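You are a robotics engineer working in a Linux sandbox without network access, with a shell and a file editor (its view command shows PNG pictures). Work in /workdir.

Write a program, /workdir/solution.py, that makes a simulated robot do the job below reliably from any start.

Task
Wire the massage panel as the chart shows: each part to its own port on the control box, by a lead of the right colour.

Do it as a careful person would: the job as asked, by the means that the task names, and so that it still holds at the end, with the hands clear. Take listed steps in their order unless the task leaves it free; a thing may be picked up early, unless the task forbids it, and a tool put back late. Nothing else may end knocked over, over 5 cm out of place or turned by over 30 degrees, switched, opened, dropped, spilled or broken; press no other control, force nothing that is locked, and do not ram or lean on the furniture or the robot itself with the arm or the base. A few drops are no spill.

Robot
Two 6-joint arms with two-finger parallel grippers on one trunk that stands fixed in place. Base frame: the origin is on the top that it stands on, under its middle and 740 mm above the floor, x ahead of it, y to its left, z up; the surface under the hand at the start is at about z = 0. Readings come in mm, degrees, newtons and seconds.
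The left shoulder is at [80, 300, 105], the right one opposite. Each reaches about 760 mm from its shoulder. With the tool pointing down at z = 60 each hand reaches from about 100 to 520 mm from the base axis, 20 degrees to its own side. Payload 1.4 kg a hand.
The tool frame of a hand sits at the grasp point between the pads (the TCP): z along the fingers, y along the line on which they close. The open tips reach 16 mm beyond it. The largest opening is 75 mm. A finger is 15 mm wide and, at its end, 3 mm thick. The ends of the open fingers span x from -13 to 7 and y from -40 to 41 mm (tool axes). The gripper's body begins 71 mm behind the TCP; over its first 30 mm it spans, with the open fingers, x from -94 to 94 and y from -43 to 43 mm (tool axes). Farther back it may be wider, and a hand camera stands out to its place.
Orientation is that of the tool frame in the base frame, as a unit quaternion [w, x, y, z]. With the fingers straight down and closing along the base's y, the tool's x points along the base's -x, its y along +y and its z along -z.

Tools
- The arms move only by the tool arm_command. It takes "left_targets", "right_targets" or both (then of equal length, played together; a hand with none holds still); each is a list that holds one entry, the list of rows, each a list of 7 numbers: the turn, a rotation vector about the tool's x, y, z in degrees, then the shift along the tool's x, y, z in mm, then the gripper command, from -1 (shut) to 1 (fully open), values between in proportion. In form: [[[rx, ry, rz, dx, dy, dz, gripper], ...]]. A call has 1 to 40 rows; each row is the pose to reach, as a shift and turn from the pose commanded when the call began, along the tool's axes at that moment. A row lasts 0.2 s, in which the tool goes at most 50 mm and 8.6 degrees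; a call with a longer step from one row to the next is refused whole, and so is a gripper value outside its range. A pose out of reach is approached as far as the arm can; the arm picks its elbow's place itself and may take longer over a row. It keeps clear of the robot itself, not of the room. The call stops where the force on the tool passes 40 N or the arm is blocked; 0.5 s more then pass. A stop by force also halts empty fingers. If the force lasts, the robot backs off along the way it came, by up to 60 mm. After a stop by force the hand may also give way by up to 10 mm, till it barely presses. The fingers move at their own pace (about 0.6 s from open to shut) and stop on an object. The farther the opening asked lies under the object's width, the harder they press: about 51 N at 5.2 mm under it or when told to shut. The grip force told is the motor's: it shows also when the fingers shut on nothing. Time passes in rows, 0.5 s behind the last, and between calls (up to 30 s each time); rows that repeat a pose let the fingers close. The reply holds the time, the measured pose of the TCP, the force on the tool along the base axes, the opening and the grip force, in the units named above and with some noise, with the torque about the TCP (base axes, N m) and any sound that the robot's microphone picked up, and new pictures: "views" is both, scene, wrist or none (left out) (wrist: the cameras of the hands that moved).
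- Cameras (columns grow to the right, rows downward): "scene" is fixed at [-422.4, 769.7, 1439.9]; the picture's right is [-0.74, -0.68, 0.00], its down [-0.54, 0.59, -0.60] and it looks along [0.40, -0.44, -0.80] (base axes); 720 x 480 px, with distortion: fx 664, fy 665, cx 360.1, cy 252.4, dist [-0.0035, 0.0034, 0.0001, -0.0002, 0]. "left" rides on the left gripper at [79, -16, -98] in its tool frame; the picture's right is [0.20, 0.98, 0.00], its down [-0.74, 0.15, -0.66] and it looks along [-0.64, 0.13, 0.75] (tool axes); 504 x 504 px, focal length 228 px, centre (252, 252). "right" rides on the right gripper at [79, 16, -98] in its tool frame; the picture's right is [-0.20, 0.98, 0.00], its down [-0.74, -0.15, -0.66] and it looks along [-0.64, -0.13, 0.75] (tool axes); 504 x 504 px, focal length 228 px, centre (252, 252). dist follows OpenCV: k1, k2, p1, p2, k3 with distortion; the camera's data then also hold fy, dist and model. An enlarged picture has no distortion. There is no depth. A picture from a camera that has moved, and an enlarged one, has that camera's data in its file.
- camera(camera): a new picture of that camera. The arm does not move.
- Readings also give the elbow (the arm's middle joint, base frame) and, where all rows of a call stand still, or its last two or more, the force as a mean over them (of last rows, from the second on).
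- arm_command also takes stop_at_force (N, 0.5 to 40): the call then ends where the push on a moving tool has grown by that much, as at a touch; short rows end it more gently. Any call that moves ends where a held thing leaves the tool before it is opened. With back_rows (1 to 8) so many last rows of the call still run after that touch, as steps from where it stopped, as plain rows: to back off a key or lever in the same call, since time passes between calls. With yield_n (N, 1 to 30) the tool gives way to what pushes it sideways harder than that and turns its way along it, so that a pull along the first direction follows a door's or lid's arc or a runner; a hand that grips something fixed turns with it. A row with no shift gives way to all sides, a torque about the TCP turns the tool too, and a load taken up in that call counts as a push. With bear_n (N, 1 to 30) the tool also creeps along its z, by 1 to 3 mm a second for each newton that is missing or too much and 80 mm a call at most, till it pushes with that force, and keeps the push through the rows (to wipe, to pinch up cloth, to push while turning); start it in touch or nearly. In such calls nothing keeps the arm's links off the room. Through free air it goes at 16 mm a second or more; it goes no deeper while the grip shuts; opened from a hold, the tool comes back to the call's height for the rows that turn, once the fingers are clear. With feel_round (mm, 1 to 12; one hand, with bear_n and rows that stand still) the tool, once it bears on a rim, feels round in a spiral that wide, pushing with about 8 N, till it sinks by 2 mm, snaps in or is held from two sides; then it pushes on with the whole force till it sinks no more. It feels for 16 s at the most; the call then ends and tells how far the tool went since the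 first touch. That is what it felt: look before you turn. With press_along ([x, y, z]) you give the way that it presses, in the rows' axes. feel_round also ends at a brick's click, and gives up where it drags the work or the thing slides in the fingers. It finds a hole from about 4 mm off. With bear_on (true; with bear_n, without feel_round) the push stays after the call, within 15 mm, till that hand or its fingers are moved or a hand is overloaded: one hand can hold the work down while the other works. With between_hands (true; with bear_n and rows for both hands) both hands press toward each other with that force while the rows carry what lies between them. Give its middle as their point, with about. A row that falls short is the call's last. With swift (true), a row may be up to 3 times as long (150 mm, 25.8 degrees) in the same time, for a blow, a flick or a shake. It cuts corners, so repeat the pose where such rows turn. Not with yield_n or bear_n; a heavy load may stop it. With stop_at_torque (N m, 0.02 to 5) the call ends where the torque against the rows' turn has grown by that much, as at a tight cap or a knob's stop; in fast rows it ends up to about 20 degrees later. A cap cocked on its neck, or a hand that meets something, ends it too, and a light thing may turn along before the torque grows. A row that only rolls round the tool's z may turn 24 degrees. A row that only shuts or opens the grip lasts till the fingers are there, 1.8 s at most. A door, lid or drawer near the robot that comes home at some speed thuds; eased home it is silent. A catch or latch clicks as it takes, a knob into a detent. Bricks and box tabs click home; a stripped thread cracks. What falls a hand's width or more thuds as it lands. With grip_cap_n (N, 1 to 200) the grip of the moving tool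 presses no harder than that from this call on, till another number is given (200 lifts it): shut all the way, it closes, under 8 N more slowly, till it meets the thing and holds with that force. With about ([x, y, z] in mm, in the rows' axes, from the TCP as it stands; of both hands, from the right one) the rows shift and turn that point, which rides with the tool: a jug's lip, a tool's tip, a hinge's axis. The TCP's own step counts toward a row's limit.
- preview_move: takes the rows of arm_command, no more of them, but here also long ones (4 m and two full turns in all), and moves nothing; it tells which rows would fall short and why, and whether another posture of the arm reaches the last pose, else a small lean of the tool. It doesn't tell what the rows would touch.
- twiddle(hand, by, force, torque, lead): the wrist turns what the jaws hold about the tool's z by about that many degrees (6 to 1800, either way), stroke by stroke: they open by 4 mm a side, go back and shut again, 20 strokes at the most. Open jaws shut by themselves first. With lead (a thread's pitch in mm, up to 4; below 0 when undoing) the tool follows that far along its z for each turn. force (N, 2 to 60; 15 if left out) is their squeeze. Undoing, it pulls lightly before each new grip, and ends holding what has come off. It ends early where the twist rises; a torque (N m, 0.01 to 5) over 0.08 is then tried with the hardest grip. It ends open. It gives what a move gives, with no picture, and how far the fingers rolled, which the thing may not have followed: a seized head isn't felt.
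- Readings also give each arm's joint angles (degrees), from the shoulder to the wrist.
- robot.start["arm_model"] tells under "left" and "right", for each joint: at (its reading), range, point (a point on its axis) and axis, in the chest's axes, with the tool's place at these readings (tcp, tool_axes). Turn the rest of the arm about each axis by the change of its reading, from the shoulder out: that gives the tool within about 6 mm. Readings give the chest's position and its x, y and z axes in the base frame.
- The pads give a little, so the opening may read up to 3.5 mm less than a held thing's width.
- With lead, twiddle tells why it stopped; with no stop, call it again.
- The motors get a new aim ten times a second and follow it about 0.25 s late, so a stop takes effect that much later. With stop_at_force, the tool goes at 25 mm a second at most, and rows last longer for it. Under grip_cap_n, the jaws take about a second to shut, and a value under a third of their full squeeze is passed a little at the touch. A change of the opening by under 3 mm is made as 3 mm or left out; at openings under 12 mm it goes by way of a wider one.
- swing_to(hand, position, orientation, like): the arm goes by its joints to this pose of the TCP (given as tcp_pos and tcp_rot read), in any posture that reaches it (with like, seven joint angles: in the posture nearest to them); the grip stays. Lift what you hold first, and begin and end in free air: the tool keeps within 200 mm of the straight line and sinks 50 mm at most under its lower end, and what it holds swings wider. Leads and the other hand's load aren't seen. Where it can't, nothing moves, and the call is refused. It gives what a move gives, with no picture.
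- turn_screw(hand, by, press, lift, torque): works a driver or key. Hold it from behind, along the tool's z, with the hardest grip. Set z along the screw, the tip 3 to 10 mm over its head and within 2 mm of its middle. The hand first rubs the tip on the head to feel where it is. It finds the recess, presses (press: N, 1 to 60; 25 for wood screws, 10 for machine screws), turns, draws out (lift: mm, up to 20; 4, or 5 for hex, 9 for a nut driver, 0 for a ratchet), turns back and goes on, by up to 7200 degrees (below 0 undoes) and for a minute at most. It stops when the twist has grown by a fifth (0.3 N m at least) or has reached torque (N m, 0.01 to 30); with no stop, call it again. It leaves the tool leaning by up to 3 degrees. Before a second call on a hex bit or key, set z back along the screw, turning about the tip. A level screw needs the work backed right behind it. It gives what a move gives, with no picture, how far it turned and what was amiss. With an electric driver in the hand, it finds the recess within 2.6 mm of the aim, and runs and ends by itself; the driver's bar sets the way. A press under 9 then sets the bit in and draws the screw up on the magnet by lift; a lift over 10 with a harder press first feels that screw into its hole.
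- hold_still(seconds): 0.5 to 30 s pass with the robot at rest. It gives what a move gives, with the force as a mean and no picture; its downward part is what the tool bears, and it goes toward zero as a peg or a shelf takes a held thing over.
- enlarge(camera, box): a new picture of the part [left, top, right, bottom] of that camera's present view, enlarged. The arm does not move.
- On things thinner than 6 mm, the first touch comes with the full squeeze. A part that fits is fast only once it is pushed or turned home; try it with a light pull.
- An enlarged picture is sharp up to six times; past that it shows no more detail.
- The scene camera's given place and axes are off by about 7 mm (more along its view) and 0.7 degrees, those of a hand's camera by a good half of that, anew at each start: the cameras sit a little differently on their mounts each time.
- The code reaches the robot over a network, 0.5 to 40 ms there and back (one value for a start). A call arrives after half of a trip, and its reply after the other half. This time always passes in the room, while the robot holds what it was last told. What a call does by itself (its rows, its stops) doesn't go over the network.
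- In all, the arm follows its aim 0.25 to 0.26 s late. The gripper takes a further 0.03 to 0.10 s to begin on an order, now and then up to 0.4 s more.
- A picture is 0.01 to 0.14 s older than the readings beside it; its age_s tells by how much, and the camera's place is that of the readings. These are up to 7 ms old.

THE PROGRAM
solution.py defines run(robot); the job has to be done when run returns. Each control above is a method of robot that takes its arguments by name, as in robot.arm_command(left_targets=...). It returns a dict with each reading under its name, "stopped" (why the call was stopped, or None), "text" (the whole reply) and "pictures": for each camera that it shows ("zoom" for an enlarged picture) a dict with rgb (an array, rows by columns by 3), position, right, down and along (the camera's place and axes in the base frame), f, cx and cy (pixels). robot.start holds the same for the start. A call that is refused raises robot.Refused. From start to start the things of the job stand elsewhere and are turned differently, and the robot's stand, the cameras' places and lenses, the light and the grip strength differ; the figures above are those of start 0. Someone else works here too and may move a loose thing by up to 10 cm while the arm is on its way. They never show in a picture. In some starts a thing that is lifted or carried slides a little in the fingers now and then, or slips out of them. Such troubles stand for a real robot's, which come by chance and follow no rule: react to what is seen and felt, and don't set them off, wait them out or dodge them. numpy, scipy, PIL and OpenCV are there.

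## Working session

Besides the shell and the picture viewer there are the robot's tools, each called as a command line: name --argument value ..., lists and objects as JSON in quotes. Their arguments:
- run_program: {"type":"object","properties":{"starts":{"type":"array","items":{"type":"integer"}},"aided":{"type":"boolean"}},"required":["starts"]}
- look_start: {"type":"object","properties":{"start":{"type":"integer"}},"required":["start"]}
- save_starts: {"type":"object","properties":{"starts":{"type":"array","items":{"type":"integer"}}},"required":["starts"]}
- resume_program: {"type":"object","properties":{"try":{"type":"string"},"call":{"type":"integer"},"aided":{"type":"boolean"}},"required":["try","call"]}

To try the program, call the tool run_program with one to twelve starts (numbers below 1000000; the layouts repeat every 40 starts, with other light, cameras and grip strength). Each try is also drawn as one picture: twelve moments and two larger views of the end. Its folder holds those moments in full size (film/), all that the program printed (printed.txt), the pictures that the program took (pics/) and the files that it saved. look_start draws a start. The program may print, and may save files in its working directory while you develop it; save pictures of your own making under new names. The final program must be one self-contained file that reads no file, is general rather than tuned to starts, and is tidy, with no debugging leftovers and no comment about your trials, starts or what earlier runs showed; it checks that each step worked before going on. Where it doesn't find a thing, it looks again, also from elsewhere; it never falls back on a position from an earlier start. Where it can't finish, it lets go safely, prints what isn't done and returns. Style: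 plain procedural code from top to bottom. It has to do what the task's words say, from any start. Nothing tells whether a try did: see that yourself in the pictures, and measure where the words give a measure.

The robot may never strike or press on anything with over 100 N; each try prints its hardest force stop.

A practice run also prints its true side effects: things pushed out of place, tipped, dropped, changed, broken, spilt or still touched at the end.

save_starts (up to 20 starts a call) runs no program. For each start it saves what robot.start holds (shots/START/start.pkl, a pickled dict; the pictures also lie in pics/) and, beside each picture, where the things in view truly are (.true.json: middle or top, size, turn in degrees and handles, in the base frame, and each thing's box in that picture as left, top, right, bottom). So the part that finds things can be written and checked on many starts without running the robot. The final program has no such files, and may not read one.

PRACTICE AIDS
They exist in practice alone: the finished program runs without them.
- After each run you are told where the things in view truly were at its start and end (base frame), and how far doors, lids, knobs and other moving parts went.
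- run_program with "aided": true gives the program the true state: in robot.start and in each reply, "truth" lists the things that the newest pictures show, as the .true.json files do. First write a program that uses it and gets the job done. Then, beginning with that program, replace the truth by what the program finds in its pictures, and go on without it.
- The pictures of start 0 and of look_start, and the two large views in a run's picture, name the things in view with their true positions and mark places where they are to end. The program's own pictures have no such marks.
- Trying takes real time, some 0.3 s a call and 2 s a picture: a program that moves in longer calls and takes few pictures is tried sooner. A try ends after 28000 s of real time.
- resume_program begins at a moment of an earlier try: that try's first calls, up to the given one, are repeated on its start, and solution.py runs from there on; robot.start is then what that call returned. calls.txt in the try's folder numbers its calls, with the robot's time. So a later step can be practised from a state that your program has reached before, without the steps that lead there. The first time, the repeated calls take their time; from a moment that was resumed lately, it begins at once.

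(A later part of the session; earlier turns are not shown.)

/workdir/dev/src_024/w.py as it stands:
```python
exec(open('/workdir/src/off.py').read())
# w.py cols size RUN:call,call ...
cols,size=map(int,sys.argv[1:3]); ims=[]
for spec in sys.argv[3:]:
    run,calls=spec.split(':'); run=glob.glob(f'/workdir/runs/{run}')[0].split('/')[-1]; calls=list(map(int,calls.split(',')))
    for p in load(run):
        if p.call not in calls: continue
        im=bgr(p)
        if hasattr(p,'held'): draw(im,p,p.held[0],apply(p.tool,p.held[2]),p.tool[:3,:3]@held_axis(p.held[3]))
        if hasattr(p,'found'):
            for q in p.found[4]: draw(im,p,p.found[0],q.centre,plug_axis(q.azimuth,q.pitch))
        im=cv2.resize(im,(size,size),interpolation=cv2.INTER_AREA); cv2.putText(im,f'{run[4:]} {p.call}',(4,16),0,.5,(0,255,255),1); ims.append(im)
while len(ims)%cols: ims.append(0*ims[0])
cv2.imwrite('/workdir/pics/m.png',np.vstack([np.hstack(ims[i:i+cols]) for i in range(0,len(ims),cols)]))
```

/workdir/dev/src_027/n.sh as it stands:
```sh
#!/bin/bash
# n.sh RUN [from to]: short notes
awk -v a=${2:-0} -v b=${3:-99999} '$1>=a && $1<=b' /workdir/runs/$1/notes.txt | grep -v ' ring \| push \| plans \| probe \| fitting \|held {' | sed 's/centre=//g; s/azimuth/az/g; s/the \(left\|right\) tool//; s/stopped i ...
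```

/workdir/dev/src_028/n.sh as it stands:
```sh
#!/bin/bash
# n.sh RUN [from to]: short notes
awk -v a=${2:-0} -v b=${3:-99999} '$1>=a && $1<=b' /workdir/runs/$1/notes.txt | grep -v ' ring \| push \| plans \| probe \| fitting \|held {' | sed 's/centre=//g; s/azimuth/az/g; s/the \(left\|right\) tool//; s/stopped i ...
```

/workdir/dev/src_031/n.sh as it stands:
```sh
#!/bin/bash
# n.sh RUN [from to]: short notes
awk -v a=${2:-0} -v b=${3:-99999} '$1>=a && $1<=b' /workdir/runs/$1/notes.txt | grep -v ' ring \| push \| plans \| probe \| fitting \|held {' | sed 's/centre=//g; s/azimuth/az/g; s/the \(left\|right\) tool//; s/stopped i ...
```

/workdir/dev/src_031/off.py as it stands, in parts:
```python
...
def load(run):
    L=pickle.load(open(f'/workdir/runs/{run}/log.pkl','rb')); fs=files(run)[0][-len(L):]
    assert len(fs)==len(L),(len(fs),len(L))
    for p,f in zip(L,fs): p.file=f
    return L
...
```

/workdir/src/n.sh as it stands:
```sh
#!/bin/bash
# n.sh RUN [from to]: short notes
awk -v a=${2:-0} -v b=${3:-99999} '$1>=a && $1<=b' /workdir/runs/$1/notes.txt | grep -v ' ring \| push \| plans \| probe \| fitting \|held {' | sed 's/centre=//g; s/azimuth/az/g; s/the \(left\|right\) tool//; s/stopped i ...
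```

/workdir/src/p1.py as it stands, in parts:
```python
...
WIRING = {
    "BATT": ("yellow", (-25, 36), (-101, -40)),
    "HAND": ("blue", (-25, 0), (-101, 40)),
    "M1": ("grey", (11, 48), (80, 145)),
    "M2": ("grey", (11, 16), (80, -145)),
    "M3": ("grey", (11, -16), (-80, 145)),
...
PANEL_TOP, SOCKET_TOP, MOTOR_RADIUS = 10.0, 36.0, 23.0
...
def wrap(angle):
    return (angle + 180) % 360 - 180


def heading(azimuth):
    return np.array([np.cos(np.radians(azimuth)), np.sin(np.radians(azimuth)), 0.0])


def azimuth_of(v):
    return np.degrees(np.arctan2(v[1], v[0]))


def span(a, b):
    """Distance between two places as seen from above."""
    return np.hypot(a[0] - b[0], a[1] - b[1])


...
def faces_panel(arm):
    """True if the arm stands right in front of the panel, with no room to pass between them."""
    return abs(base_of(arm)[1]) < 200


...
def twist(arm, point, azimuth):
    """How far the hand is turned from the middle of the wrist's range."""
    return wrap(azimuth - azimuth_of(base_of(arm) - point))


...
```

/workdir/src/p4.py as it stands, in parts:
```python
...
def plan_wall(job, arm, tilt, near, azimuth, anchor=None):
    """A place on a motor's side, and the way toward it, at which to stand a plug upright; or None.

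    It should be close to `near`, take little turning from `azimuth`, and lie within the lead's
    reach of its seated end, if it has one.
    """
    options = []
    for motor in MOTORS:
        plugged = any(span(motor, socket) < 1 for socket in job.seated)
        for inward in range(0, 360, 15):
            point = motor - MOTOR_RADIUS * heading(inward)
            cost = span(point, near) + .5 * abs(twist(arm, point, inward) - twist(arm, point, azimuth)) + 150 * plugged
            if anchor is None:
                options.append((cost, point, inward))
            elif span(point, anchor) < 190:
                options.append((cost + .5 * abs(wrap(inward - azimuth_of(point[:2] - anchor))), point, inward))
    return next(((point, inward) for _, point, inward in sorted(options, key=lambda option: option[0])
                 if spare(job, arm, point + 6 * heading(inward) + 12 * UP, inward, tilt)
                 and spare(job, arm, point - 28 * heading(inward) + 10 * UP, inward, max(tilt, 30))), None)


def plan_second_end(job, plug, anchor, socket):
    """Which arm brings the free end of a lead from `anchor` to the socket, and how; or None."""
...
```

View /workdir/pics/m.png

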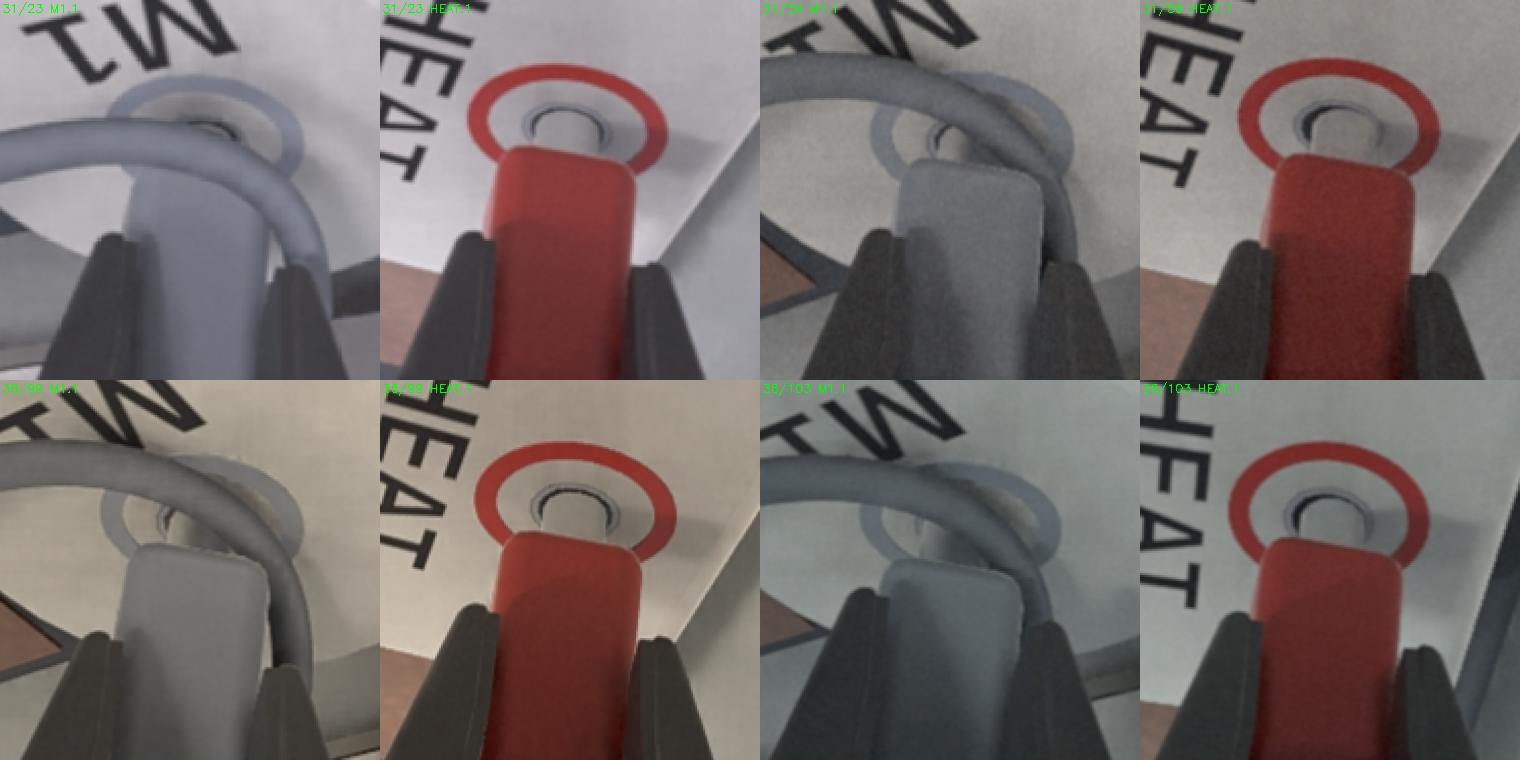

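```bash
cd /workdir/src; cat > q3.py <<'E'
exec(open('/workdir/src/off.py').read())
import re,collections
rows=collections.Counter()
for d in sorted(glob.glob('/workdir/runs/03[16]*')):
    fs=glob.glob(d+'/job*.pkl')
    if not fs: continue
    for l in open(d+'/notes.txt'):
        m=re.search(r'(\d+) ===== (\w+) (\d)',l)
        if m: name=m[2]; call=m[1]
        m=re.search(r'free \{centre=\((\S+) (\S+) (\S+)\) azimuth=(\S+) pitch=(\S+) .*\} (left|right) \{wall=\[\((\S+) (\S+) \S+\) (\S+)\] azimuth=(\S+)',l)
        if m:
            job=pickle.load(open(d+f'/job{call}.pkl','rb')); col,port,sock=WIRING[name]
            plug=SimpleNamespace(colour=col,centre=np.array([float(m[i]) for i in (1,2,3)]),azimuth=float(m[4]),pitch=float(m[5]))
            p=plan_second_end(job,plug,port,sock)
            old=(m[6],round(float(m[7])),round(float(m[8])),int(m[9])); new=p and (p.arm.name,*map(round,p.wall[0][:2]),p.wall[1])
            rows[name,bool(faces_panel(job.arms[0])),old,new if new!=old else 'same']+=1
for k,v in sorted(rows.items(),key=str): print(k,v)
E
python3 - <<'E'
s=open('p4.py').read()
old='''        for inward in range(0, 360, 15):
            point = motor - MOTOR_RADIUS * heading(inward)
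            cost = span(point, near) + .5 * abs(twist(arm, point, inward) - twist(arm, point, azimuth)) + 150 * plugged
            if anchor is None:
                options.append((cost, point, inward))
            elif span(point, anchor) < 190:
                options.append((cost + .5 * abs(wrap(inward - azimuth_of(point[:2] - anchor))), point, inward))
'''
new='''        for inward in range(0, 360, 15):
            point = motor - MOTOR_RADIUS * heading(inward)
            cost = span(point, near) + .5 * turning(point, inward, azimuth) + 150 * plugged
            if anchor is None:
                options.append((cost, point, inward))
            elif span(point, anchor) < 190:
                options.append((cost + .6 * turning(point, inward, azimuth_of(point[:2] - anchor)), point, inward))
'''
assert old in s
s=s.replace(old,new).replace('''    It should be close to `near`, take little turning from `azimuth`, and lie within the lead's
    reach of its seated end, if it has one.
    """
''','''    It should be close to `near` and take little turning from `azimuth`. If the lead has a seated end,
    it must be within reach of that and should face away from it, lest the cord wind round the plug.
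    """
    def turning(point, one, other):
        return abs(twist(arm, point, one) - twist(arm, point, other))

''')
open('p4.py','w').write(s)
E
time python3 q3.py
```

```text
('BATT', False, ('left', -80, 122, 90), ('left', -74, 123, 105)) 2
('BATT', False, ('right', -74, -123, 255), 'same') 1
('BATT', False, ('right', -80, -122, 270), ('right', -74, -123, 255)) 17
('BATT', True, ('left', -74, -123, 255), 'same') 3
('BATT', True, ('left', -80, -122, 270), ('left', -74, -123, 255)) 1
('HAND', False, ('left', -68, 125, 120), 'same') 2
('HAND', False, ('left', -74, 123, 105), 'same') 14
('HAND', False, ('left', -80, 122, 90), ('left', -74, 123, 105)) 3
('HAND', True, ('left', -68, 125, 120), 'same') 4
('HEAT', False, ('right', -68, -125, 240), 'same') 23
('HEAT', True, ('left', -68, -125, 240), 'same') 4
('M1', False, ('left', 68, 125, 60), 'same') 17
('M1', False, ('left', 74, 123, 75), 'same') 3
('M1', True, ('left', 80, 168, 270), ('left', 92, 125, 120)) 4
('M2', False, ('right', 74, -123, 285), 'same') 16
('M2', False, ('right', 80, -122, 270), 'same') 2
('M2', False, ('right', 86, -123, 255), 'same') 2
('M2', True, ('left', 80, -122, 270), 'same') 4
('M3', False, ('left', -68, 125, 120), 'same') 19
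('M3', True, ('left', -68, 125, 120), 'same') 4
('M4', False, ('right', -64, -129, 225), 'same') 3
('M4', False, ('right', -68, -125, 240), ('right', -64, -129, 225)) 16
('M4', True, ('left', -64, -129, 225), 'same') 1
('M4', True, ('left', -68, -125, 240), ('left', -64, -129, 225)) 3
real	0m30.437s
user	0m22.575s
sys	0m0.466s
```

```bash
cd /workdir/src; python3 - <<'E'
s=open('p4.py').read()
old='''                options.append((cost + .6 * turning(point, inward, azimuth_of(point[:2] - anchor)), point, inward))
'''
new='''                askew = turning(point, inward, azimuth_of(point[:2] - anchor))
                options.append((cost + .5 * askew + 100 * (askew > 90), point, inward))
'''
assert old in s
open('p4.py','w').write(s.replace(old,new))
E
python3 q3.py | grep -v same; LIMIT=8 ./mk
```

```text
('M1', True, ('left', 80, 168, 270), ('left', 92, 125, 120)) 4
```

run_program --starts '[15,55,19,63,3,5,6,20,24,25,26,27]' --aided true

```text
start 15: the program ran to its end; ended at 1253 s after 878 calls; force stops 0; side effects: none; picture: runs/037_start15/film.png
truly, at the start (base frame, mm): grey lead middle [391.0, 288.0, 3.0]; grey plug middle [248.0, 288.0, 6.0], turned -90.0 degrees; grey plug middle [535.0, 288.0, 6.0], turned -90.0 degrees; grey lead middle [391.0, -152.0, 3.0]; grey plug middle [248.0, -152.0, 6.0], turned -90.0 degrees; grey plug middle [535.0, -152.0, 6.0], turned -90.0 degrees; grey lead middle [317.0, 373.0, 3.0]; grey plug middle [176.0, 346.0, 6.0], turned -79.0 degrees; grey plug middle [458.0, 401.0, 6.0], turned -79.0 degrees; grey lead middle [360.0, -271.0, 3.0]; grey plug middle [216.0, -265.0, 6.0], turned -93.0 degrees; grey plug middle [504.0, -278.0, 6.0], turned -93.0 degrees; red lead middle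 [391.0, 326.0, 3.0]; red plug middle [248.0, 326.0, 6.0], turned -90.0 degrees; red plug middle [535.0, 326.0, 6.0], turned -90.0 degrees; blue lead middle [384.0, -188.0, 3.0]
truly, at the end (base frame, mm): grey lead middle [444.0, 172.0, 65.0]; grey plug middle [427.0, 116.0, 47.0], turned -9.0 degrees; grey plug middle [496.0, 213.0, 47.0], turned -6.0 degrees; grey lead middle [404.0, 138.0, 77.0]; grey plug middle [428.0, 52.0, 48.0], turned -11.0 degrees; grey plug middle [336.0, 213.0, 47.0], turned 30.0 degrees; grey lead middle [476.0, 11.0, 67.0]; grey plug middle [427.0, 84.0, 47.0], turned -160.0 degrees; grey plug middle [496.0, -77.0, 47.0], turned 173.0 degrees; grey lead middle [415.0, -42.0, 76.0]; grey plug middle [428.0, 20.0, 48.0], turned -119.0 degrees; grey plug middle [337.0, -76.0, 48.0], turned 137.0 degrees; red lead middle [469.0, 40.0, 60.0]; red plug middle [392.0, 32.0, 48.0], turned -169.0 degrees; red plug middle [512.0, 68.0, 48.0], turned -123.0 degrees; blue lead middle [337.0, 86.0, 66.0]
HEAT: the plug did not go in.
All seven parts are wired.

start 55: the program ran to its end; ended at 1246 s after 881 calls; force stops 0; side effects: none; picture: runs/037_start55/film.png
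truly, at the start (base frame, mm): grey lead middle [391.0, 288.0, 3.0]; grey plug middle [248.0, 288.0, 6.0], turned -90.0 degrees; grey plug middle [535.0, 288.0, 6.0], turned -90.0 degrees; grey lead middle [391.0, -152.0, 3.0]; grey plug middle [248.0, -152.0, 6.0], turned -90.0 degrees; grey plug middle [535.0, -152.0, 6.0], turned -90.0 degrees; grey lead middle [317.0, 373.0, 3.0]; grey plug middle [176.0, 346.0, 6.0], turned -79.0 degrees; grey plug middle [458.0, 401.0, 6.0], turned -79.0 degrees; grey lead middle [360.0, -271.0, 3.0]; grey plug middle [216.0, -265.0, 6.0], turned -93.0 degrees; grey plug middle [504.0, -278.0, 6.0], turned -93.0 degrees; red lead middle [391.0, 326.0, 3.0]; red plug middle [248.0, 326.0, 6.0], turned -90.0 degrees; red plug middle [535.0, 326.0, 6.0], turned -90.0 degrees; blue lead middle [384.0, -188.0, 3.0]
truly, at the end (base frame, mm): grey lead middle [444.0, 171.0, 65.0]; grey plug middle [427.0, 116.0, 47.0], turned -9.0 degrees; grey plug middle [496.0, 213.0, 47.0], turned -6.0 degrees; grey lead middle [403.0, 138.0, 75.0]; grey plug middle [428.0, 52.0, 48.0], turned -11.0 degrees; grey plug middle [336.0, 213.0, 47.0], turned 30.0 degrees; grey lead middle [458.0, 3.0, 66.0]; grey plug middle [427.0, 84.0, 47.0], turned -161.0 degrees; grey plug middle [496.0, -77.0, 47.0], turned -106.0 degrees; grey lead middle [412.0, -45.0, 79.0]; grey plug middle [428.0, 20.0, 48.0], turned -119.0 degrees; grey plug middle [337.0, -77.0, 47.0], turned 137.0 degrees; red lead middle [459.0, 46.0, 59.0]; red plug middle [391.0, 32.0, 47.0], turned -169.0 degrees; red plug middle [512.0, 68.0, 48.0], turned -123.0 degrees; blue lead middle [376.0, 115.0, 66.0]
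BATT: stopped in row 6 (left hand): the force on the tool changed by as much as was asked; the commanded pose now lies on the row's line, as far along as the tool got.
HEAT: the plug did not go in.
All seven parts are wired.

start 19: the program ran to its end; ended at 1110 s after 770 calls; force stops 0; side effects: none; picture: runs/037_start19/film.png
truly, at the start (base frame, mm): grey lead middle [356.0, 606.0, 3.0]; grey plug middle [212.0, 606.0, 6.0], turned -90.0 degrees; grey plug middle [500.0, 606.0, 6.0], turned -90.0 degrees; grey lead middle [364.0, 164.0, 3.0]; grey plug middle [221.0, 159.0, 6.0], turned -88.0 degrees; grey plug middle [508.0, 168.0, 6.0], turned -88.0 degrees; grey lead middle [379.0, 676.0, 3.0]; grey plug middle [236.0, 688.0, 6.0], turned -95.0 degrees; grey plug middle [522.0, 663.0, 6.0], turned -95.0 degrees; grey lead middle [434.0, 70.0, 3.0]; grey plug middle [293.0, 41.0, 6.0], turned -79.0 degrees; grey plug middle [575.0, 98.0, 6.0], turned -79.0 degrees; red lead middle [356.0, 645.0, 3.0]; red plug middle [212.0, 644.0, 6.0], turned -90.0 degrees; red plug middle [500.0, 644.0, 6.0], turned -90.0 degrees; blue lead middle [343.0, 97.0, 3.0]
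truly, at the end (base frame, mm): grey lead middle [440.0, 330.0, 67.0]; grey plug middle [392.0, 402.0, 47.0], turned -159.0 degrees; grey plug middle [461.0, 241.0, 47.0], turned -168.0 degrees; grey lead middle [450.0, 486.0, 63.0]; grey plug middle [392.0, 434.0, 47.0], turned -166.0 degrees; grey plug middle [461.0, 531.0, 47.0], turned 46.0 degrees; grey lead middle [336.0, 436.0, 83.0]; grey plug middle [392.0, 370.0, 47.0], turned -161.0 degrees; grey plug middle [301.0, 531.0, 47.0], turned 30.0 degrees; grey lead middle [364.0, 275.0, 65.0]; grey plug middle [392.0, 338.0, 47.0], turned -159.0 degrees; grey plug middle [301.0, 241.0, 47.0], turned 137.0 degrees; red lead middle [423.0, 337.0, 85.0]; red plug middle [356.0, 350.0, 48.0], turned -169.0 degrees; red plug middle [476.0, 386.0, 47.0], turned -2.0 degrees; blue lead middle [319.0, 433.0, 72.0]
All seven parts are wired.

start 63: the program ran to its end; ended at 1108 s after 798 calls; force stops 0; side effects: none; picture: runs/037_start63/film.png
truly, at the start (base frame, mm): grey lead middle [356.0, 606.0, 3.0]; grey plug middle [212.0, 606.0, 6.0], turned -90.0 degrees; grey plug middle [500.0, 606.0, 6.0], turned -90.0 degrees; grey lead middle [356.0, 166.0, 3.0]; grey plug middle [212.0, 166.0, 6.0], turned -90.0 degrees; grey plug middle [500.0, 166.0, 6.0], turned -90.0 degrees; grey lead middle [297.0, 705.0, 3.0]; grey plug middle [154.0, 722.0, 6.0], turned -97.0 degrees; grey plug middle [439.0, 688.0, 6.0], turned -97.0 degrees; grey lead middle [266.0, 58.0, 3.0]; grey plug middle [123.0, 62.0, 6.0], turned -92.0 degrees; grey plug middle [410.0, 54.0, 6.0], turned -92.0 degrees; red lead middle [344.0, 652.0, 3.0]; red plug middle [200.0, 650.0, 6.0], turned -89.0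 degrees; red plug middle [488.0, 653.0, 6.0], turned -89.0 degrees; blue lead middle [347.0, 111.0, 3.0]
truly, at the end (base frame, mm): grey lead middle [336.0, 436.0, 82.0]; grey plug middle [392.0, 370.0, 47.0], turned -161.0 degrees; grey plug middle [301.0, 531.0, 47.0], turned 30.0 degrees; grey lead middle [416.0, 472.0, 99.0]; grey plug middle [392.0, 434.0, 47.0], turned 179.0 degrees; grey plug middle [461.0, 531.0, 47.0], turned 52.0 degrees; grey lead middle [374.0, 270.0, 76.0]; grey plug middle [392.0, 338.0, 48.0], turned -159.0 degrees; grey plug middle [301.0, 241.0, 47.0], turned 137.0 degrees; grey lead middle [433.0, 323.0, 72.0]; grey plug middle [392.0, 402.0, 47.0], turned -160.0 degrees; grey plug middle [461.0, 242.0, 48.0], turned -168.0 degrees; red lead middle [424.0, 336.0, 87.0]; red plug middle [356.0, 350.0, 48.0], turned -169.0 degrees; red plug middle [476.0, 386.0, 47.0], turned 7.0 degrees; blue lead middle [315.0, 429.0, 67.0]
M1: the free end can't be had.
All seven parts are wired.

start 3: the program ran to its end; ended at 1085 s after 757 calls; force stops 0; side effects: none; picture: runs/037_start3/film.png
truly, at the start (base frame, mm): grey lead middle [391.0, 218.0, 3.0]; grey plug middle [535.0, 217.0, 6.0], turned -90.0 degrees; grey lead middle [391.0, -222.0, 3.0]; grey plug middle [248.0, -223.0, 6.0], turned -90.0 degrees; grey plug middle [535.0, -223.0, 6.0], turned -90.0 degrees; grey lead middle [440.0, 324.0, 3.0]; grey plug middle [300.0, 356.0, 6.0], turned -103.0 degrees; grey plug middle [580.0, 291.0, 6.0], turned -103.0 degrees; grey lead middle [373.0, -307.0, 3.0]; grey plug middle [230.0, -301.0, 6.0], turned -92.0 degrees; grey plug middle [517.0, -313.0, 6.0], turned -92.0 degrees; red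 lead middle [391.0, 256.0, 3.0]; red plug middle [248.0, 256.0, 6.0], turned -90.0 degrees; red plug middle [535.0, 256.0, 6.0], turned -90.0 degrees; blue lead middle [391.0, -260.0, 3.0]; blue plug middle [245.0, -261.0, 6.0], turned -90.0 degrees
truly, at the end (base frame, mm): grey lead middle [475.0, 88.0, 95.0]; grey plug middle [427.0, 46.0, 47.0], turned -28.0 degrees; grey plug middle [496.0, 142.0, 47.0], turned -4.0 degrees; grey lead middle [395.0, 71.0, 70.0]; grey plug middle [336.0, 142.0, 47.0], turned 30.0 degrees; grey lead middle [452.0, -69.0, 64.0]; grey plug middle [427.0, 13.0, 47.0], turned -160.0 degrees; grey plug middle [496.0, -147.0, 47.0], turned -87.0 degrees; grey lead middle [405.0, -118.0, 70.0]; grey plug middle [337.0, -147.0, 47.0], turned 137.0 degrees; red lead middle [470.0, -26.0, 57.0]; red plug middle [391.0, -38.0, 47.0], turned -169.0 degrees; red plug middle [512.0, -2.0, 47.0], turned 147.0 degrees; blue plug middle [391.0, -3.0, 45.0], turned 4.0 degrees; yellow lead middle [350.0, -7.0, 58.0]; yellow plug middle [315.0, -43.0, 48.0], turned -59.0 degrees
All seven parts are wired.

start 5: the program ran to its end; ended at 1299 s after 871 calls; force stops 0; side effects: none; picture: runs/037_start5/film.png
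truly, at the start (base frame, mm): grey lead middle [356.0, 253.0, 3.0]; grey plug middle [212.0, 253.0, 6.0], turned -90.0 degrees; grey plug middle [500.0, 253.0, 6.0], turned -90.0 degrees; grey lead middle [356.0, -187.0, 3.0]; grey plug middle [212.0, -187.0, 6.0], turned -90.0 degrees; grey plug middle [500.0, -187.0, 6.0], turned -90.0 degrees; grey lead middle [356.0, 336.0, 4.0]; grey plug middle [214.0, 352.0, 6.0], turned -98.0 degrees; grey plug middle [500.0, 329.0, 6.0], turned -88.0 degrees; grey lead middle [310.0, -285.0, 3.0]; grey plug middle [166.0, -294.0, 6.0], turned -86.0 degrees; grey plug middle [453.0, -276.0, 6.0], turned -85.0 degrees; red lead middle [323.0, 323.0, 3.0]; red plug middle [189.0, 271.0, 6.0], turned -73.0 degrees; red plug middle [457.0, 370.0, 6.0], turned -79.0 degrees; blue lead middle [406.0, -254.0, 3.0]
truly, at the end (base frame, mm): grey lead middle [415.0, 138.0, 60.0]; grey plug middle [392.0, 81.0, 47.0], turned -21.0 degrees; grey plug middle [461.0, 178.0, 47.0], turned -16.0 degrees; grey lead middle [442.0, -19.0, 65.0]; grey plug middle [392.0, 49.0, 47.0], turned -90.0 degrees; grey plug middle [461.0, -112.0, 47.0], turned -158.0 degrees; grey lead middle [371.0, 107.0, 87.0]; grey plug middle [392.0, 17.0, 47.0], turned -30.0 degrees; grey plug middle [301.0, 178.0, 48.0], turned 30.0 degrees; grey lead middle [376.0, -80.0, 75.0]; grey plug middle [392.0, -16.0, 48.0], turned -150.0 degrees; grey plug middle [301.0, -112.0, 48.0], turned 136.0 degrees; red lead middle [427.0, 12.0, 57.0]; red plug middle [356.0, -3.0, 48.0], turned -169.0 degrees; red plug middle [476.0, 33.0, 48.0], turned 167.0 degrees; blue lead middle [341.0, 79.0, 65.0]
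HEAT: the plug did not go in.
All seven parts are wired.

start 6: the program ran to its end; ended at 1164 s after 812 calls; force stops 0; side effects: none; picture: runs/037_start6/film.png
truly, at the start (base frame, mm): grey lead middle [391.0, 288.0, 3.0]; grey plug middle [248.0, 288.0, 6.0], turned -90.0 degrees; grey plug middle [535.0, 288.0, 6.0], turned -90.0 degrees; grey lead middle [391.0, -152.0, 3.0]; grey plug middle [248.0, -152.0, 6.0], turned -90.0 degrees; grey plug middle [535.0, -152.0, 6.0], turned -90.0 degrees; grey lead middle [341.0, 365.0, 3.0]; grey plug middle [197.0, 363.0, 6.0], turned -89.0 degrees; grey plug middle [485.0, 367.0, 6.0], turned -89.0 degrees; grey lead middle [382.0, -259.0, 3.0]; grey plug middle [238.0, -250.0, 6.0], turned -94.0 degrees; grey plug middle [525.0, -269.0, 6.0], turned -94.0 degrees; red lead middle [391.0, 326.0, 3.0]; red plug middle [248.0, 326.0, 6.0], turned -90.0 degrees; red plug middle [535.0, 326.0, 6.0], turned -90.0 degrees; blue lead middle [391.0, -190.0, 3.0]
truly, at the end (base frame, mm): grey lead middle [443.0, 171.0, 63.0]; grey plug middle [427.0, 117.0, 48.0], turned -9.0 degrees; grey plug middle [496.0, 214.0, 47.0], turned -6.0 degrees; grey lead middle [402.0, 140.0, 75.0]; grey plug middle [427.0, 53.0, 47.0], turned -2.0 degrees; grey plug middle [336.0, 213.0, 47.0], turned 29.0 degrees; grey lead middle [447.0, 1.0, 64.0]; grey plug middle [428.0, 84.0, 47.0], turned -161.0 degrees; grey plug middle [496.0, -76.0, 48.0], turned -94.0 degrees; grey lead middle [417.0, -37.0, 84.0]; grey plug middle [428.0, 21.0, 50.0], turned -80.0 degrees; grey plug middle [337.0, -76.0, 47.0], turned 137.0 degrees; red lead middle [469.0, 46.0, 54.0]; red plug middle [391.0, 33.0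, 47.0], turned -169.0 degrees; red plug middle [512.0, 69.0, 48.0], turned 147.0 degrees; blue lead middle [373.0, 117.0, 63.0]
All seven parts are wired.

start 20: the program ran to its end; ended at 1231 s after 820 calls; force stops 0; side effects: none; picture: runs/037_start20/film.png
truly, at the start (base frame, mm): grey lead middle [356.0, 253.0, 3.0]; grey plug middle [212.0, 253.0, 6.0], turned -90.0 degrees; grey plug middle [500.0, 253.0, 6.0], turned -90.0 degrees; grey lead middle [356.0, -187.0, 3.0]; grey plug middle [212.0, -187.0, 6.0], turned -90.0 degrees; grey plug middle [500.0, -187.0, 6.0], turned -90.0 degrees; grey lead middle [384.0, 338.0, 3.0]; grey plug middle [244.0, 370.0, 6.0], turned -103.0 degrees; grey plug middle [525.0, 306.0, 6.0], turned -103.0 degrees; grey lead middle [311.0, -290.0, 3.0]; grey plug middle [167.0, -280.0, 6.0], turned -94.0 degrees; grey plug middle [454.0, -300.0, 6.0], turned -94.0 degrees; red lead middle [356.0, 291.0, 3.0]; red plug middle [212.0, 291.0, 6.0], turned -90.0 degrees; red plug middle [500.0, 291.0, 6.0], turned -90.0 degrees; blue lead middle [377.0, -221.0, 3.0]
truly, at the end (base frame, mm): grey lead middle [407.0, 140.0, 62.0]; grey plug middle [392.0, 81.0, 48.0], turned -10.0 degrees; grey plug middle [461.0, 178.0, 47.0], turned -16.0 degrees; grey lead middle [367.0, 104.0, 76.0]; grey plug middle [392.0, 17.0, 47.0], turned -1.0 degrees; grey plug middle [301.0, 178.0, 47.0], turned 30.0 degrees; grey lead middle [416.0, -37.0, 59.0]; grey plug middle [392.0, 49.0, 47.0], turned -161.0 degrees; grey plug middle [461.0, -112.0, 47.0], turned -68.0 degrees; grey lead middle [375.0, -82.0, 74.0]; grey plug middle [392.0, -15.0, 48.0], turned -150.0 degrees; grey plug middle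 [301.0, -112.0, 48.0], turned 136.0 degrees; red lead middle [435.0, 10.0, 56.0]; red plug middle [356.0, -3.0, 47.0], turned -169.0 degrees; red plug middle [476.0, 33.0, 47.0], turned 157.0 degrees; blue lead middle [338.0, 82.0, 63.0]
All seven parts are wired.

start 24: the program ran to its end; ended at 1768 s after 1128 calls; force stops 0; side effects: none; picture: runs/037_start24/film.png
truly, at the start (base frame, mm): grey lead middle [391.0, 288.0, 3.0]; grey plug middle [248.0, 288.0, 6.0], turned -90.0 degrees; grey plug middle [535.0, 288.0, 6.0], turned -90.0 degrees; grey lead middle [391.0, -152.0, 3.0]; grey plug middle [248.0, -152.0, 6.0], turned -90.0 degrees; grey plug middle [535.0, -152.0, 6.0], turned -90.0 degrees; grey lead middle [392.0, 377.0, 3.0]; grey plug middle [249.0, 381.0, 6.0], turned -92.0 degrees; grey plug middle [536.0, 373.0, 6.0], turned -92.0 degrees; grey lead middle [431.0, -217.0, 3.0]; grey plug middle [288.0, -237.0, 6.0], turned -82.0 degrees; grey plug middle [573.0, -197.0, 6.0], turned -82.0 degrees; red lead middle [391.0, 326.0, 3.0]; red plug middle [248.0, 326.0, 6.0], turned -90.0 degrees; red plug middle [535.0, 326.0, 6.0], turned -90.0 degrees; blue lead middle [391.0, -190.0, 3.0]
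truly, at the end (base frame, mm): grey lead middle [384.0, 38.0, 45.0]; grey plug middle [274.0, 77.0, 24.0], turned -134.0 degrees; grey plug middle [475.0, 79.0, 18.0], turned -79.0 degrees; grey lead middle [471.0, 35.0, 75.0]; grey plug middle [424.0, 102.0, 47.0], turned -44.0 degrees; grey plug middle [486.0, -62.0, 47.0], turned -100.0 degrees; grey lead middle [437.0, 190.0, 62.0]; grey plug middle [426.0, 134.0, 48.0], turned -1.0 degrees; grey plug middle [499.0, 227.0, 47.0], turned -8.0 degrees; grey lead middle [400.0, 160.0, 89.0]; grey plug middle [423.0, 69.0, 47.0], turned -3.0 degrees; grey plug middle [339.0, 235.0, 48.0], turned 27.0 degrees; red lead middle [461.0, 32.0, 81.0]; red plug middle [386.0, 51.0, 48.0], turned -172.0 degrees; red plug middle [507.0, 83.0, 48.0], turned 14.0 degrees; blue lead middle [374.0, 115.0, 80.0]
BATT: the plug did not go in.
BATT: the fingers missed the plug.
M3: the plug can't be taken where it was seen.
M4: no grey lead is in reach.
M4: no grey lead is in reach.
M4: no grey lead is in reach.
M4: no grey lead is in reach.
M4: no grey lead is in reach.
enough

start 25: the program ran to its end; ended at 1204 s after 847 calls; force stops 0; side effects: none; picture: runs/037_start25/film.png
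truly, at the start (base frame, mm): grey lead middle [391.0, 288.0, 3.0]; grey plug middle [248.0, 288.0, 6.0], turned -90.0 degrees; grey plug middle [535.0, 288.0, 6.0], turned -90.0 degrees; grey lead middle [391.0, -152.0, 3.0]; grey plug middle [248.0, -152.0, 6.0], turned -90.0 degrees; grey plug middle [535.0, -152.0, 6.0], turned -90.0 degrees; grey lead middle [321.0, 374.0, 3.0]; grey plug middle [177.0, 370.0, 6.0], turned -89.0 degrees; grey plug middle [464.0, 377.0, 6.0], turned -89.0 degrees; grey lead middle [419.0, -254.0, 3.0]; grey plug middle [275.0, -254.0, 6.0], turned -90.0 degrees; grey plug middle [563.0, -254.0, 6.0], turned -90.0 degrees; red lead middle [380.0, 325.0, 3.0]; red plug middle [237.0, 315.0, 6.0], turned -86.0 degrees; red plug middle [524.0, 335.0, 6.0], turned -86.0 degrees; blue lead middle [373.0, -194.0, 3.0]
truly, at the end (base frame, mm): grey lead middle [443.0, 171.0, 63.0]; grey plug middle [427.0, 116.0, 47.0], turned -9.0 degrees; grey plug middle [496.0, 213.0, 47.0], turned -6.0 degrees; grey lead middle [403.0, 139.0, 75.0]; grey plug middle [428.0, 52.0, 47.0], turned -1.0 degrees; grey plug middle [336.0, 213.0, 47.0], turned 30.0 degrees; grey lead middle [455.0, 3.0, 64.0]; grey plug middle [427.0, 84.0, 47.0], turned -161.0 degrees; grey plug middle [496.0, -76.0, 47.0], turned -106.0 degrees; grey lead middle [416.0, -44.0, 80.0]; grey plug middle [427.0, 20.0, 47.0], turned -120.0 degrees; grey plug middle [337.0, -76.0, 48.0], turned 137.0 degrees; red lead middle [462.0, 46.0, 59.0]; red plug middle [391.0, 32.0, 47.0], turned -170.0 degrees; red plug middle [511.0, 68.0, 47.0], turned -123.0 degrees; blue lead middle [375.0, 115.0, 64.0]
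HEAT: the plug did not go in.
All seven parts are wired.

start 26: the program ran to its end; ended at 1336 s after 904 calls; force stops 0; side effects: none; picture: runs/037_start26/film.png
truly, at the start (base frame, mm): grey lead middle [356.0, 253.0, 3.0]; grey plug middle [212.0, 253.0, 6.0], turned -90.0 degrees; grey plug middle [500.0, 253.0, 6.0], turned -90.0 degrees; grey lead middle [356.0, -187.0, 3.0]; grey plug middle [212.0, -187.0, 6.0], turned -90.0 degrees; grey plug middle [500.0, -187.0, 6.0], turned -90.0 degrees; grey lead middle [386.0, 367.0, 3.0]; grey plug middle [244.0, 346.0, 6.0], turned -81.0 degrees; grey plug middle [529.0, 389.0, 6.0], turned -81.0 degrees; grey lead middle [340.0, -283.0, 3.0]; grey plug middle [198.0, -307.0, 6.0], turned -81.0 degrees; grey plug middle [482.0, -260.0, 6.0], turned -81.0 degrees; red lead middle [342.0, 294.0, 3.0]; red plug middle [199.0, 292.0, 6.0], turned -89.0 degrees; red plug middle [486.0, 295.0, 6.0], turned -89.0 degrees; blue lead middle [356.0, -225.0, 3.0]
truly, at the end (base frame, mm): grey lead middle [400.0, 145.0, 79.0]; grey plug middle [392.0, 81.0, 47.0], turned -18.0 degrees; grey plug middle [461.0, 178.0, 48.0], turned -17.0 degrees; grey lead middle [367.0, 105.0, 74.0]; grey plug middle [392.0, 17.0, 48.0], turned -1.0 degrees; grey plug middle [301.0, 178.0, 48.0], turned 29.0 degrees; grey lead middle [412.0, -36.0, 63.0]; grey plug middle [392.0, 49.0, 47.0], turned -162.0 degrees; grey plug middle [461.0, -112.0, 48.0], turned -68.0 degrees; grey lead middle [381.0, -81.0, 84.0]; grey plug middle [392.0, -15.0, 47.0], turned -139.0 degrees; grey plug middle [302.0, -112.0, 48.0], turned 137.0 degrees; red lead middle [431.0, 19.0, 57.0]; red plug middle [356.0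, -3.0, 47.0], turned -169.0 degrees; red plug middle [476.0, 33.0, 48.0], turned 147.0 degrees; blue lead middle [339.0, 81.0, 63.0]
M4: the plug can't be taken where it was seen.
M4: no grey lead is in reach.
All seven parts are wired.

start 27: the program ran to its end; ended at 1198 s after 813 calls; force stops 0; side effects: none; picture: runs/037_start27/film.png
truly, at the start (base frame, mm): grey lead middle [356.0, 253.0, 3.0]; grey plug middle [212.0, 253.0, 6.0], turned -90.0 degrees; grey plug middle [500.0, 253.0, 6.0], turned -90.0 degrees; grey lead middle [356.0, -187.0, 3.0]; grey plug middle [500.0, -187.0, 6.0], turned -90.0 degrees; grey lead middle [353.0, 358.0, 3.0]; grey plug middle [211.0, 340.0, 6.0], turned -83.0 degrees; grey plug middle [496.0, 376.0, 6.0], turned -83.0 degrees; grey lead middle [404.0, -279.0, 3.0]; grey plug middle [261.0, -268.0, 6.0], turned -94.0 degrees; grey plug middle [547.0, -290.0, 6.0], turned -94.0 degrees; red lead middle [335.0, 297.0, 3.0]; red plug middle [192.0, 305.0, 6.0], turned -93.0 degrees; red plug middle [479.0, 289.0, 6.0], turned -93.0 degrees; blue lead middle [344.0, -222.0, 3.0]; blue plug middle [490.0, -219.0, 6.0], turned -89.0 degrees
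truly, at the end (base frame, mm): grey lead middle [407.0, 137.0, 66.0]; grey plug middle [392.0, 81.0, 47.0], turned -9.0 degrees; grey plug middle [461.0, 178.0, 47.0], turned -16.0 degrees; grey lead middle [367.0, 104.0, 76.0]; grey plug middle [392.0, 17.0, 47.0], turned -1.0 degrees; grey plug middle [301.0, 178.0, 47.0], turned 29.0 degrees; grey lead middle [414.0, -36.0, 62.0]; grey plug middle [392.0, 49.0, 47.0], turned -161.0 degrees; grey plug middle [461.0, -112.0, 47.0], turned -68.0 degrees; grey lead middle [372.0, -84.0, 74.0]; grey plug middle [392.0, -15.0, 47.0], turned -150.0 degrees; grey plug middle [301.0, -112.0, 48.0], turned 137.0 degrees; red lead middle [429.0, 10.0, 57.0]; red plug middle [356.0, -3.0, 47.0], turned -169.0 degrees; red plug middle [476.0, 33.0, 48.0], turned -113.0 degrees; blue lead middle [315.0, 65.0, 66.0]
HEAT: the plug did not go in.
All seven parts are wired.
```

```bash
cd /workdir/src; ./n.sh 037_start24 0 215 | grep -v ' rim \| gap ' | cut -c1-170; grep '=====\|TROUBLE\|panel\|DRAW' ../runs/037_start24/notes.txt | awk '$1>215' | cut -c1-80 | tr '\n' ';'
```

```text
47 panel (-0.0 -0.0) -0.00 0.62
47 ===== BATT 0 t 76.1
49  look left (-170.0 145.0 6.0) [{(-233.8 114.6 5.8) az=107.2 pitch=0.10 roll=0 fit=0.99}]
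51 pick {(-234.4 113.3 5.6) az=107.8 pitch=-0.12 roll=0 fit=1.08} {cost=0.00 point=(-232.2 106.6 5.6) az=107.8 tilt=-15 gap=28.0 back=7}
61 wall [(-74.0 122.8 36.0) 105]
120   hop 0 aim (0.0 -7.5 -1.9) tip (-1.3 -7.7 2.6) miss (0.9 11.2) [0.20 1.40 13.5]
123   hop 1 aim (0.9 3.7 -1.9) tip (-0.7 2.0 3.1) miss (0.3 2.1) [-0.10 0.00 10.7]
126   hop 2 aim (1.1 5.3 -1.9) tip (0.3 4.2 3.0) miss (-0.7 -0.1) [0.70 0.70 9.7]
127   feel (-2.4 -0.6 -4.9) [-1.10 3.4 25.5] False
128   feel (-3.0 -0.3 -8.2) [-3.6 4.5 27.3] False
129   eased (-0.4 -1.1 -1.1) [-2.1 2.2 9.1]
130   depth 0.42 {angle=18.0 ahead=-0.20 fit=2.3}
137   hop 0 aim (0.0 -7.5 -1.7) tip (-3.3 -8.1 2.8) miss (2.9 11.8) [-0.60 1.00 16.0]
140   hop 1 aim (2.9 4.3 -1.7) tip (-0.4 3.9 2.7) miss (0.0 -0.2) [0.80 0.90 13.3]
141   feel (-2.1 -0.4 -4.1) [-2.0 4.2 25.4] False
142   feel (-3.1 -0.5 -7.0) [-3.6 5.3 27.9] False
143   eased (-0.2 -1.5 0.4) [-1.8 2.8 7.8]
144   depth -0.22 {angle=17.0 ahead=-0.40 fit=2.3}
151   hop 0 aim (0.0 -7.5 -1.9) tip (-2.5 -10.3 2.6) miss (1.3 12.4) [-0.30 0.80 15.9]
154   hop 1 aim (1.3 4.9 -1.9) tip (-0.8 4.4 3.2) miss (-0.4 -1.5) [-0.40 0.00 9.7]
157   hop 2 aim (1.0 3.7 -1.9) tip (-0.9 0.5 3.5) miss (-0.4 2.9) [0.90 0.70 9.6]
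160   hop 3 aim (0.7 6.0 -1.9) tip (-1.3 4.0 3.0) miss (5.3 7.4) [-0.30 0.30 10.5]
163   hop 4 aim (4.9 12.0 -1.9) tip (2.8 11.1 3.1) miss (-4.0 -8.2) [1.20 0.40 9.2]
166   hop 5 aim (1.7 5.4 -1.9) tip (-1.2 3.1 2.8) miss (-0.0 -0.7) [0.50 1.5 11.4]
167   feel (-1.7 -0.3 -4.1) [-3.2 3.5 24.7] False
168   feel (-2.0 -0.2 -7.2) [-3.0 4.6 27.8] False
169   eased (0.6 -1.4 0.3) [-1.9 2.0 7.6]
170   depth -0.28 {angle=17.0 ahead=-0.40 fit=2.4}
178   hop 0 aim (0.0 -7.5 -2.3) tip (-3.9 -8.0 2.2) miss (5.1 11.1) [-0.30 1.6 17.0]
181   hop 1 aim (5.1 3.6 -2.3) tip (3.4 2.4 2.3) miss (-2.3 1.0) [-0.80 2.2 11.8]
184   hop 2 aim (3.2 4.4 -2.3) tip (0.9 3.1 2.5) miss (0.3 0.5) [-0.10 0.80 12.7]
185   feel (-1.1 -0.1 -4.6) [-2.5 4.5 26.0] False
186   feel (-2.3 -0.5 -7.8) [-4.1 6.0 27.1] False
187   eased (0.2 -1.3 -0.6) [-1.7 1.6 8.7]
188   depth -0.16 {angle=17.0 ahead=-0.60 fit=2.4}
195   hop 0 aim (0.0 -7.5 -3.1) tip (-0.7 -9.8 1.4) miss (-0.3 13.3) [-0.60 2.6 18.1]
198   hop 1 aim (-0.3 5.8 -3.1) tip (-2.0 4.0 2.0) miss (0.9 0.2) [-2.0 1.9 12.0]
201   hop 2 aim (0.5 5.9 -3.1) tip (-0.3 3.1 2.1) miss (-0.8 1.2) [0.20 2.0 12.8]
204   hop 3 aim (-0.1 6.9 -3.1) tip (-1.7 4.8 1.7) miss (0.7 -1.0) [-0.70 1.10 17.5]
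207   hop 4 aim (0.4 6.1 -3.1) tip (-0.4 4.5 2.3) miss (-0.7 0.0) [0.10 1.9 12.5]
208   feel (-1.4 0.0 -4.8) [-2.4 3.0 26.2] False
209   feel (-2.2 -0.2 -8.1) [-4.9 5.0 28.2] False
210   eased (0.4 -1.6 -0.2) [-1.7 0.60 7.9]
211   depth -1.6 {angle=16.0 ahead=-0.80 fit=2.3}
213 TROUBLE the plug did not go in
226 panel (-5.7 16.3) -2.6 0.62;228 panel (0.9 1.2) 0.12 0.62;228 ===== BATT 0 t 327.4;238 TROUBLE the fingers missed the plug;244 panel (-0.0 -0.1) -0.14 0.63;244 ===== BATT 0 t 352.4;295 ===== BATT 1 t 424.3;354 panel (0.8 1.1) 0.07 0.58;354 ===== HAND 0 t 505.2;406 ===== HAND 1 t 582.7;461 panel (-0.0 -0.7) -0.24 0.60;461 ===== M1 0 t 659.8;510 ===== M1 1 t 728.6;566 panel (0.2 0.3) -0.12 0.58;566 ===== M2 0 t 806.9;622 ===== M2 1 t 884.7;677 panel (0.3 0.8) -0.05 0.57;677 ===== M3 0 t 956.9;729 ===== M3 1 t 1035.6;739 TROUBLE the plug can't be taken where it was seen;745 panel (0.3 0.6) -0.06 0.57;745 ===== M3 1 t 1069.3;796 panel (-0.2 -0.4) -0.17 0.54;796 ===== HEAT 0 t 1135.1;847 ===== HEAT 1 t 1208.7;914 panel (-0.5 -0.6) -0.19 0.54;914 ===== M4 0 t 1300.7;950 TROUBLE no grey lead is in reach;956 panel (-0.0 0.1) -0.14 0.55;956 ===== M4 0 t 1393.6;994 TROUBLE no grey lead is in reach;1000 panel (0.5 0.9) -0.04 0.55;1000 ===== M4 0 t 1489.2;1036 TROUBLE no grey lead is in reach;1042 panel (0.0 0.6) -0.01 0.53;1042 ===== M4 0 t 1579.4;1078 TROUBLE no grey lead is in reach;1084 panel (-0.0 0.6) -0.07 0.55;1084 ===== M4 0 t 1672.7;1122 TROUBLE no grey lead is in reach;1128 panel (0.2 0.5) -0.02 0.53;1128 ===== M4 0 t 1768.1;
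```

```bash
cd /workdir/src; awk '$1>=58 && $1<=119' ../runs/037_start24/notes.txt | cut -c1-120 | head -40; python3 w.py 5 320 037_start24:60-126,226,730-745,950
```

```text
58   gap 11.2 54.0
59   held {angle=75.0 ahead=6.2 fit=2.7} tilt 90.2 []
61   held {angle=74.0 ahead=6.0 fit=2.8} tilt 88.8 []
61 wall [(-74.0 122.8 36.0) 105]
61  fitting False
63   held {angle=78.0 ahead=6.2 fit=2.8} tilt 61.1 []
65    rim (-0.8 -0.2 0.0) 0.95
69   push 40 0.00 -4.9 0.33 [0.30 -0.70 0.40] 7.2
70   push 40 0.00 -3.5 0.53 [1.9 -3.4 0.60] 6.9
71   push 27 0.00 -5.6 0.42 [0.60 -2.7 0.40] 5.7
72   push 27 0.00 -2.5 -0.00 [-1.10 -3.6 1.20] 5.7
73   push 15 0.00 3.6 0.88 [-0.70 -1.20 -0.60] 6.5
74    rim (-2.8 3.2 0.0) 0.92
75   push 6 0.00 0.82 0.38 [1.30 -3.4 -0.70] 5.8
76   held {angle=25.0 ahead=1.6 fit=2.4} tilt 8.7 []
77   push 2 1.6 0.24 -0.34 [1.00 -3.7 0.20] 5.7
78   held {angle=21.0 ahead=1.00 fit=2.4} tilt 4.2 []
81   held {angle=20.0 ahead=0.80 fit=2.7} tilt 5.2 []
81  fitting {cost=0.00 azimuth=90 tilt=22.0}
87   held {angle=28.0 ahead=2.0 fit=2.7} tilt 6.2 []
87  fitting False
89   held {angle=41.0 ahead=2.8 fit=2.5} tilt 19.5 []
91    rim (0.8 23.2 0.0) 0.94
96   push 27 2.2 -2.2 1.27 [1.30 -0.50 0.50] 5.9
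97   push 27 2.2 -1.13 0.04 [-1.00 -2.2 -0.50] 5.8
98   push 15 2.2 -2.3 0.38 [1.5 -2.2 -0.40] 6.2
99    rim (0.2 23.5 0.0) 0.91
100   push 6 2.2 -2.5 0.29 [-0.80 -2.8 1.10] 6.1
101   held {angle=29.0 ahead=2.0 fit=2.4} tilt 11.4 []
102   push 2 2.1 -2.7 -0.57 [0.60 -2.7 2.5] 6.6
103   held {angle=26.0 ahead=1.6 fit=2.4} tilt 8.3 []
104   push 2 2.1 -0.86 0.04 [0.10 -2.7 1.9] 6.2
105   held {angle=23.0 ahead=1.00 fit=2.4} tilt 5.9 []
106   push 2 2.8 0.57 0.40 [0.60 -3.2 1.40] 6.3
107   held {angle=19.0 ahead=0.20 fit=2.4} tilt 2.0 []
110   held {angle=18.0 ahead=-0.20 fit=2.7} tilt 3.8 []
110  fitting {cost=0.00 azimuth=90 tilt=20.0}
116   held {angle=18.0 ahead=-0.40 fit=2.6} tilt 1.7 []
```

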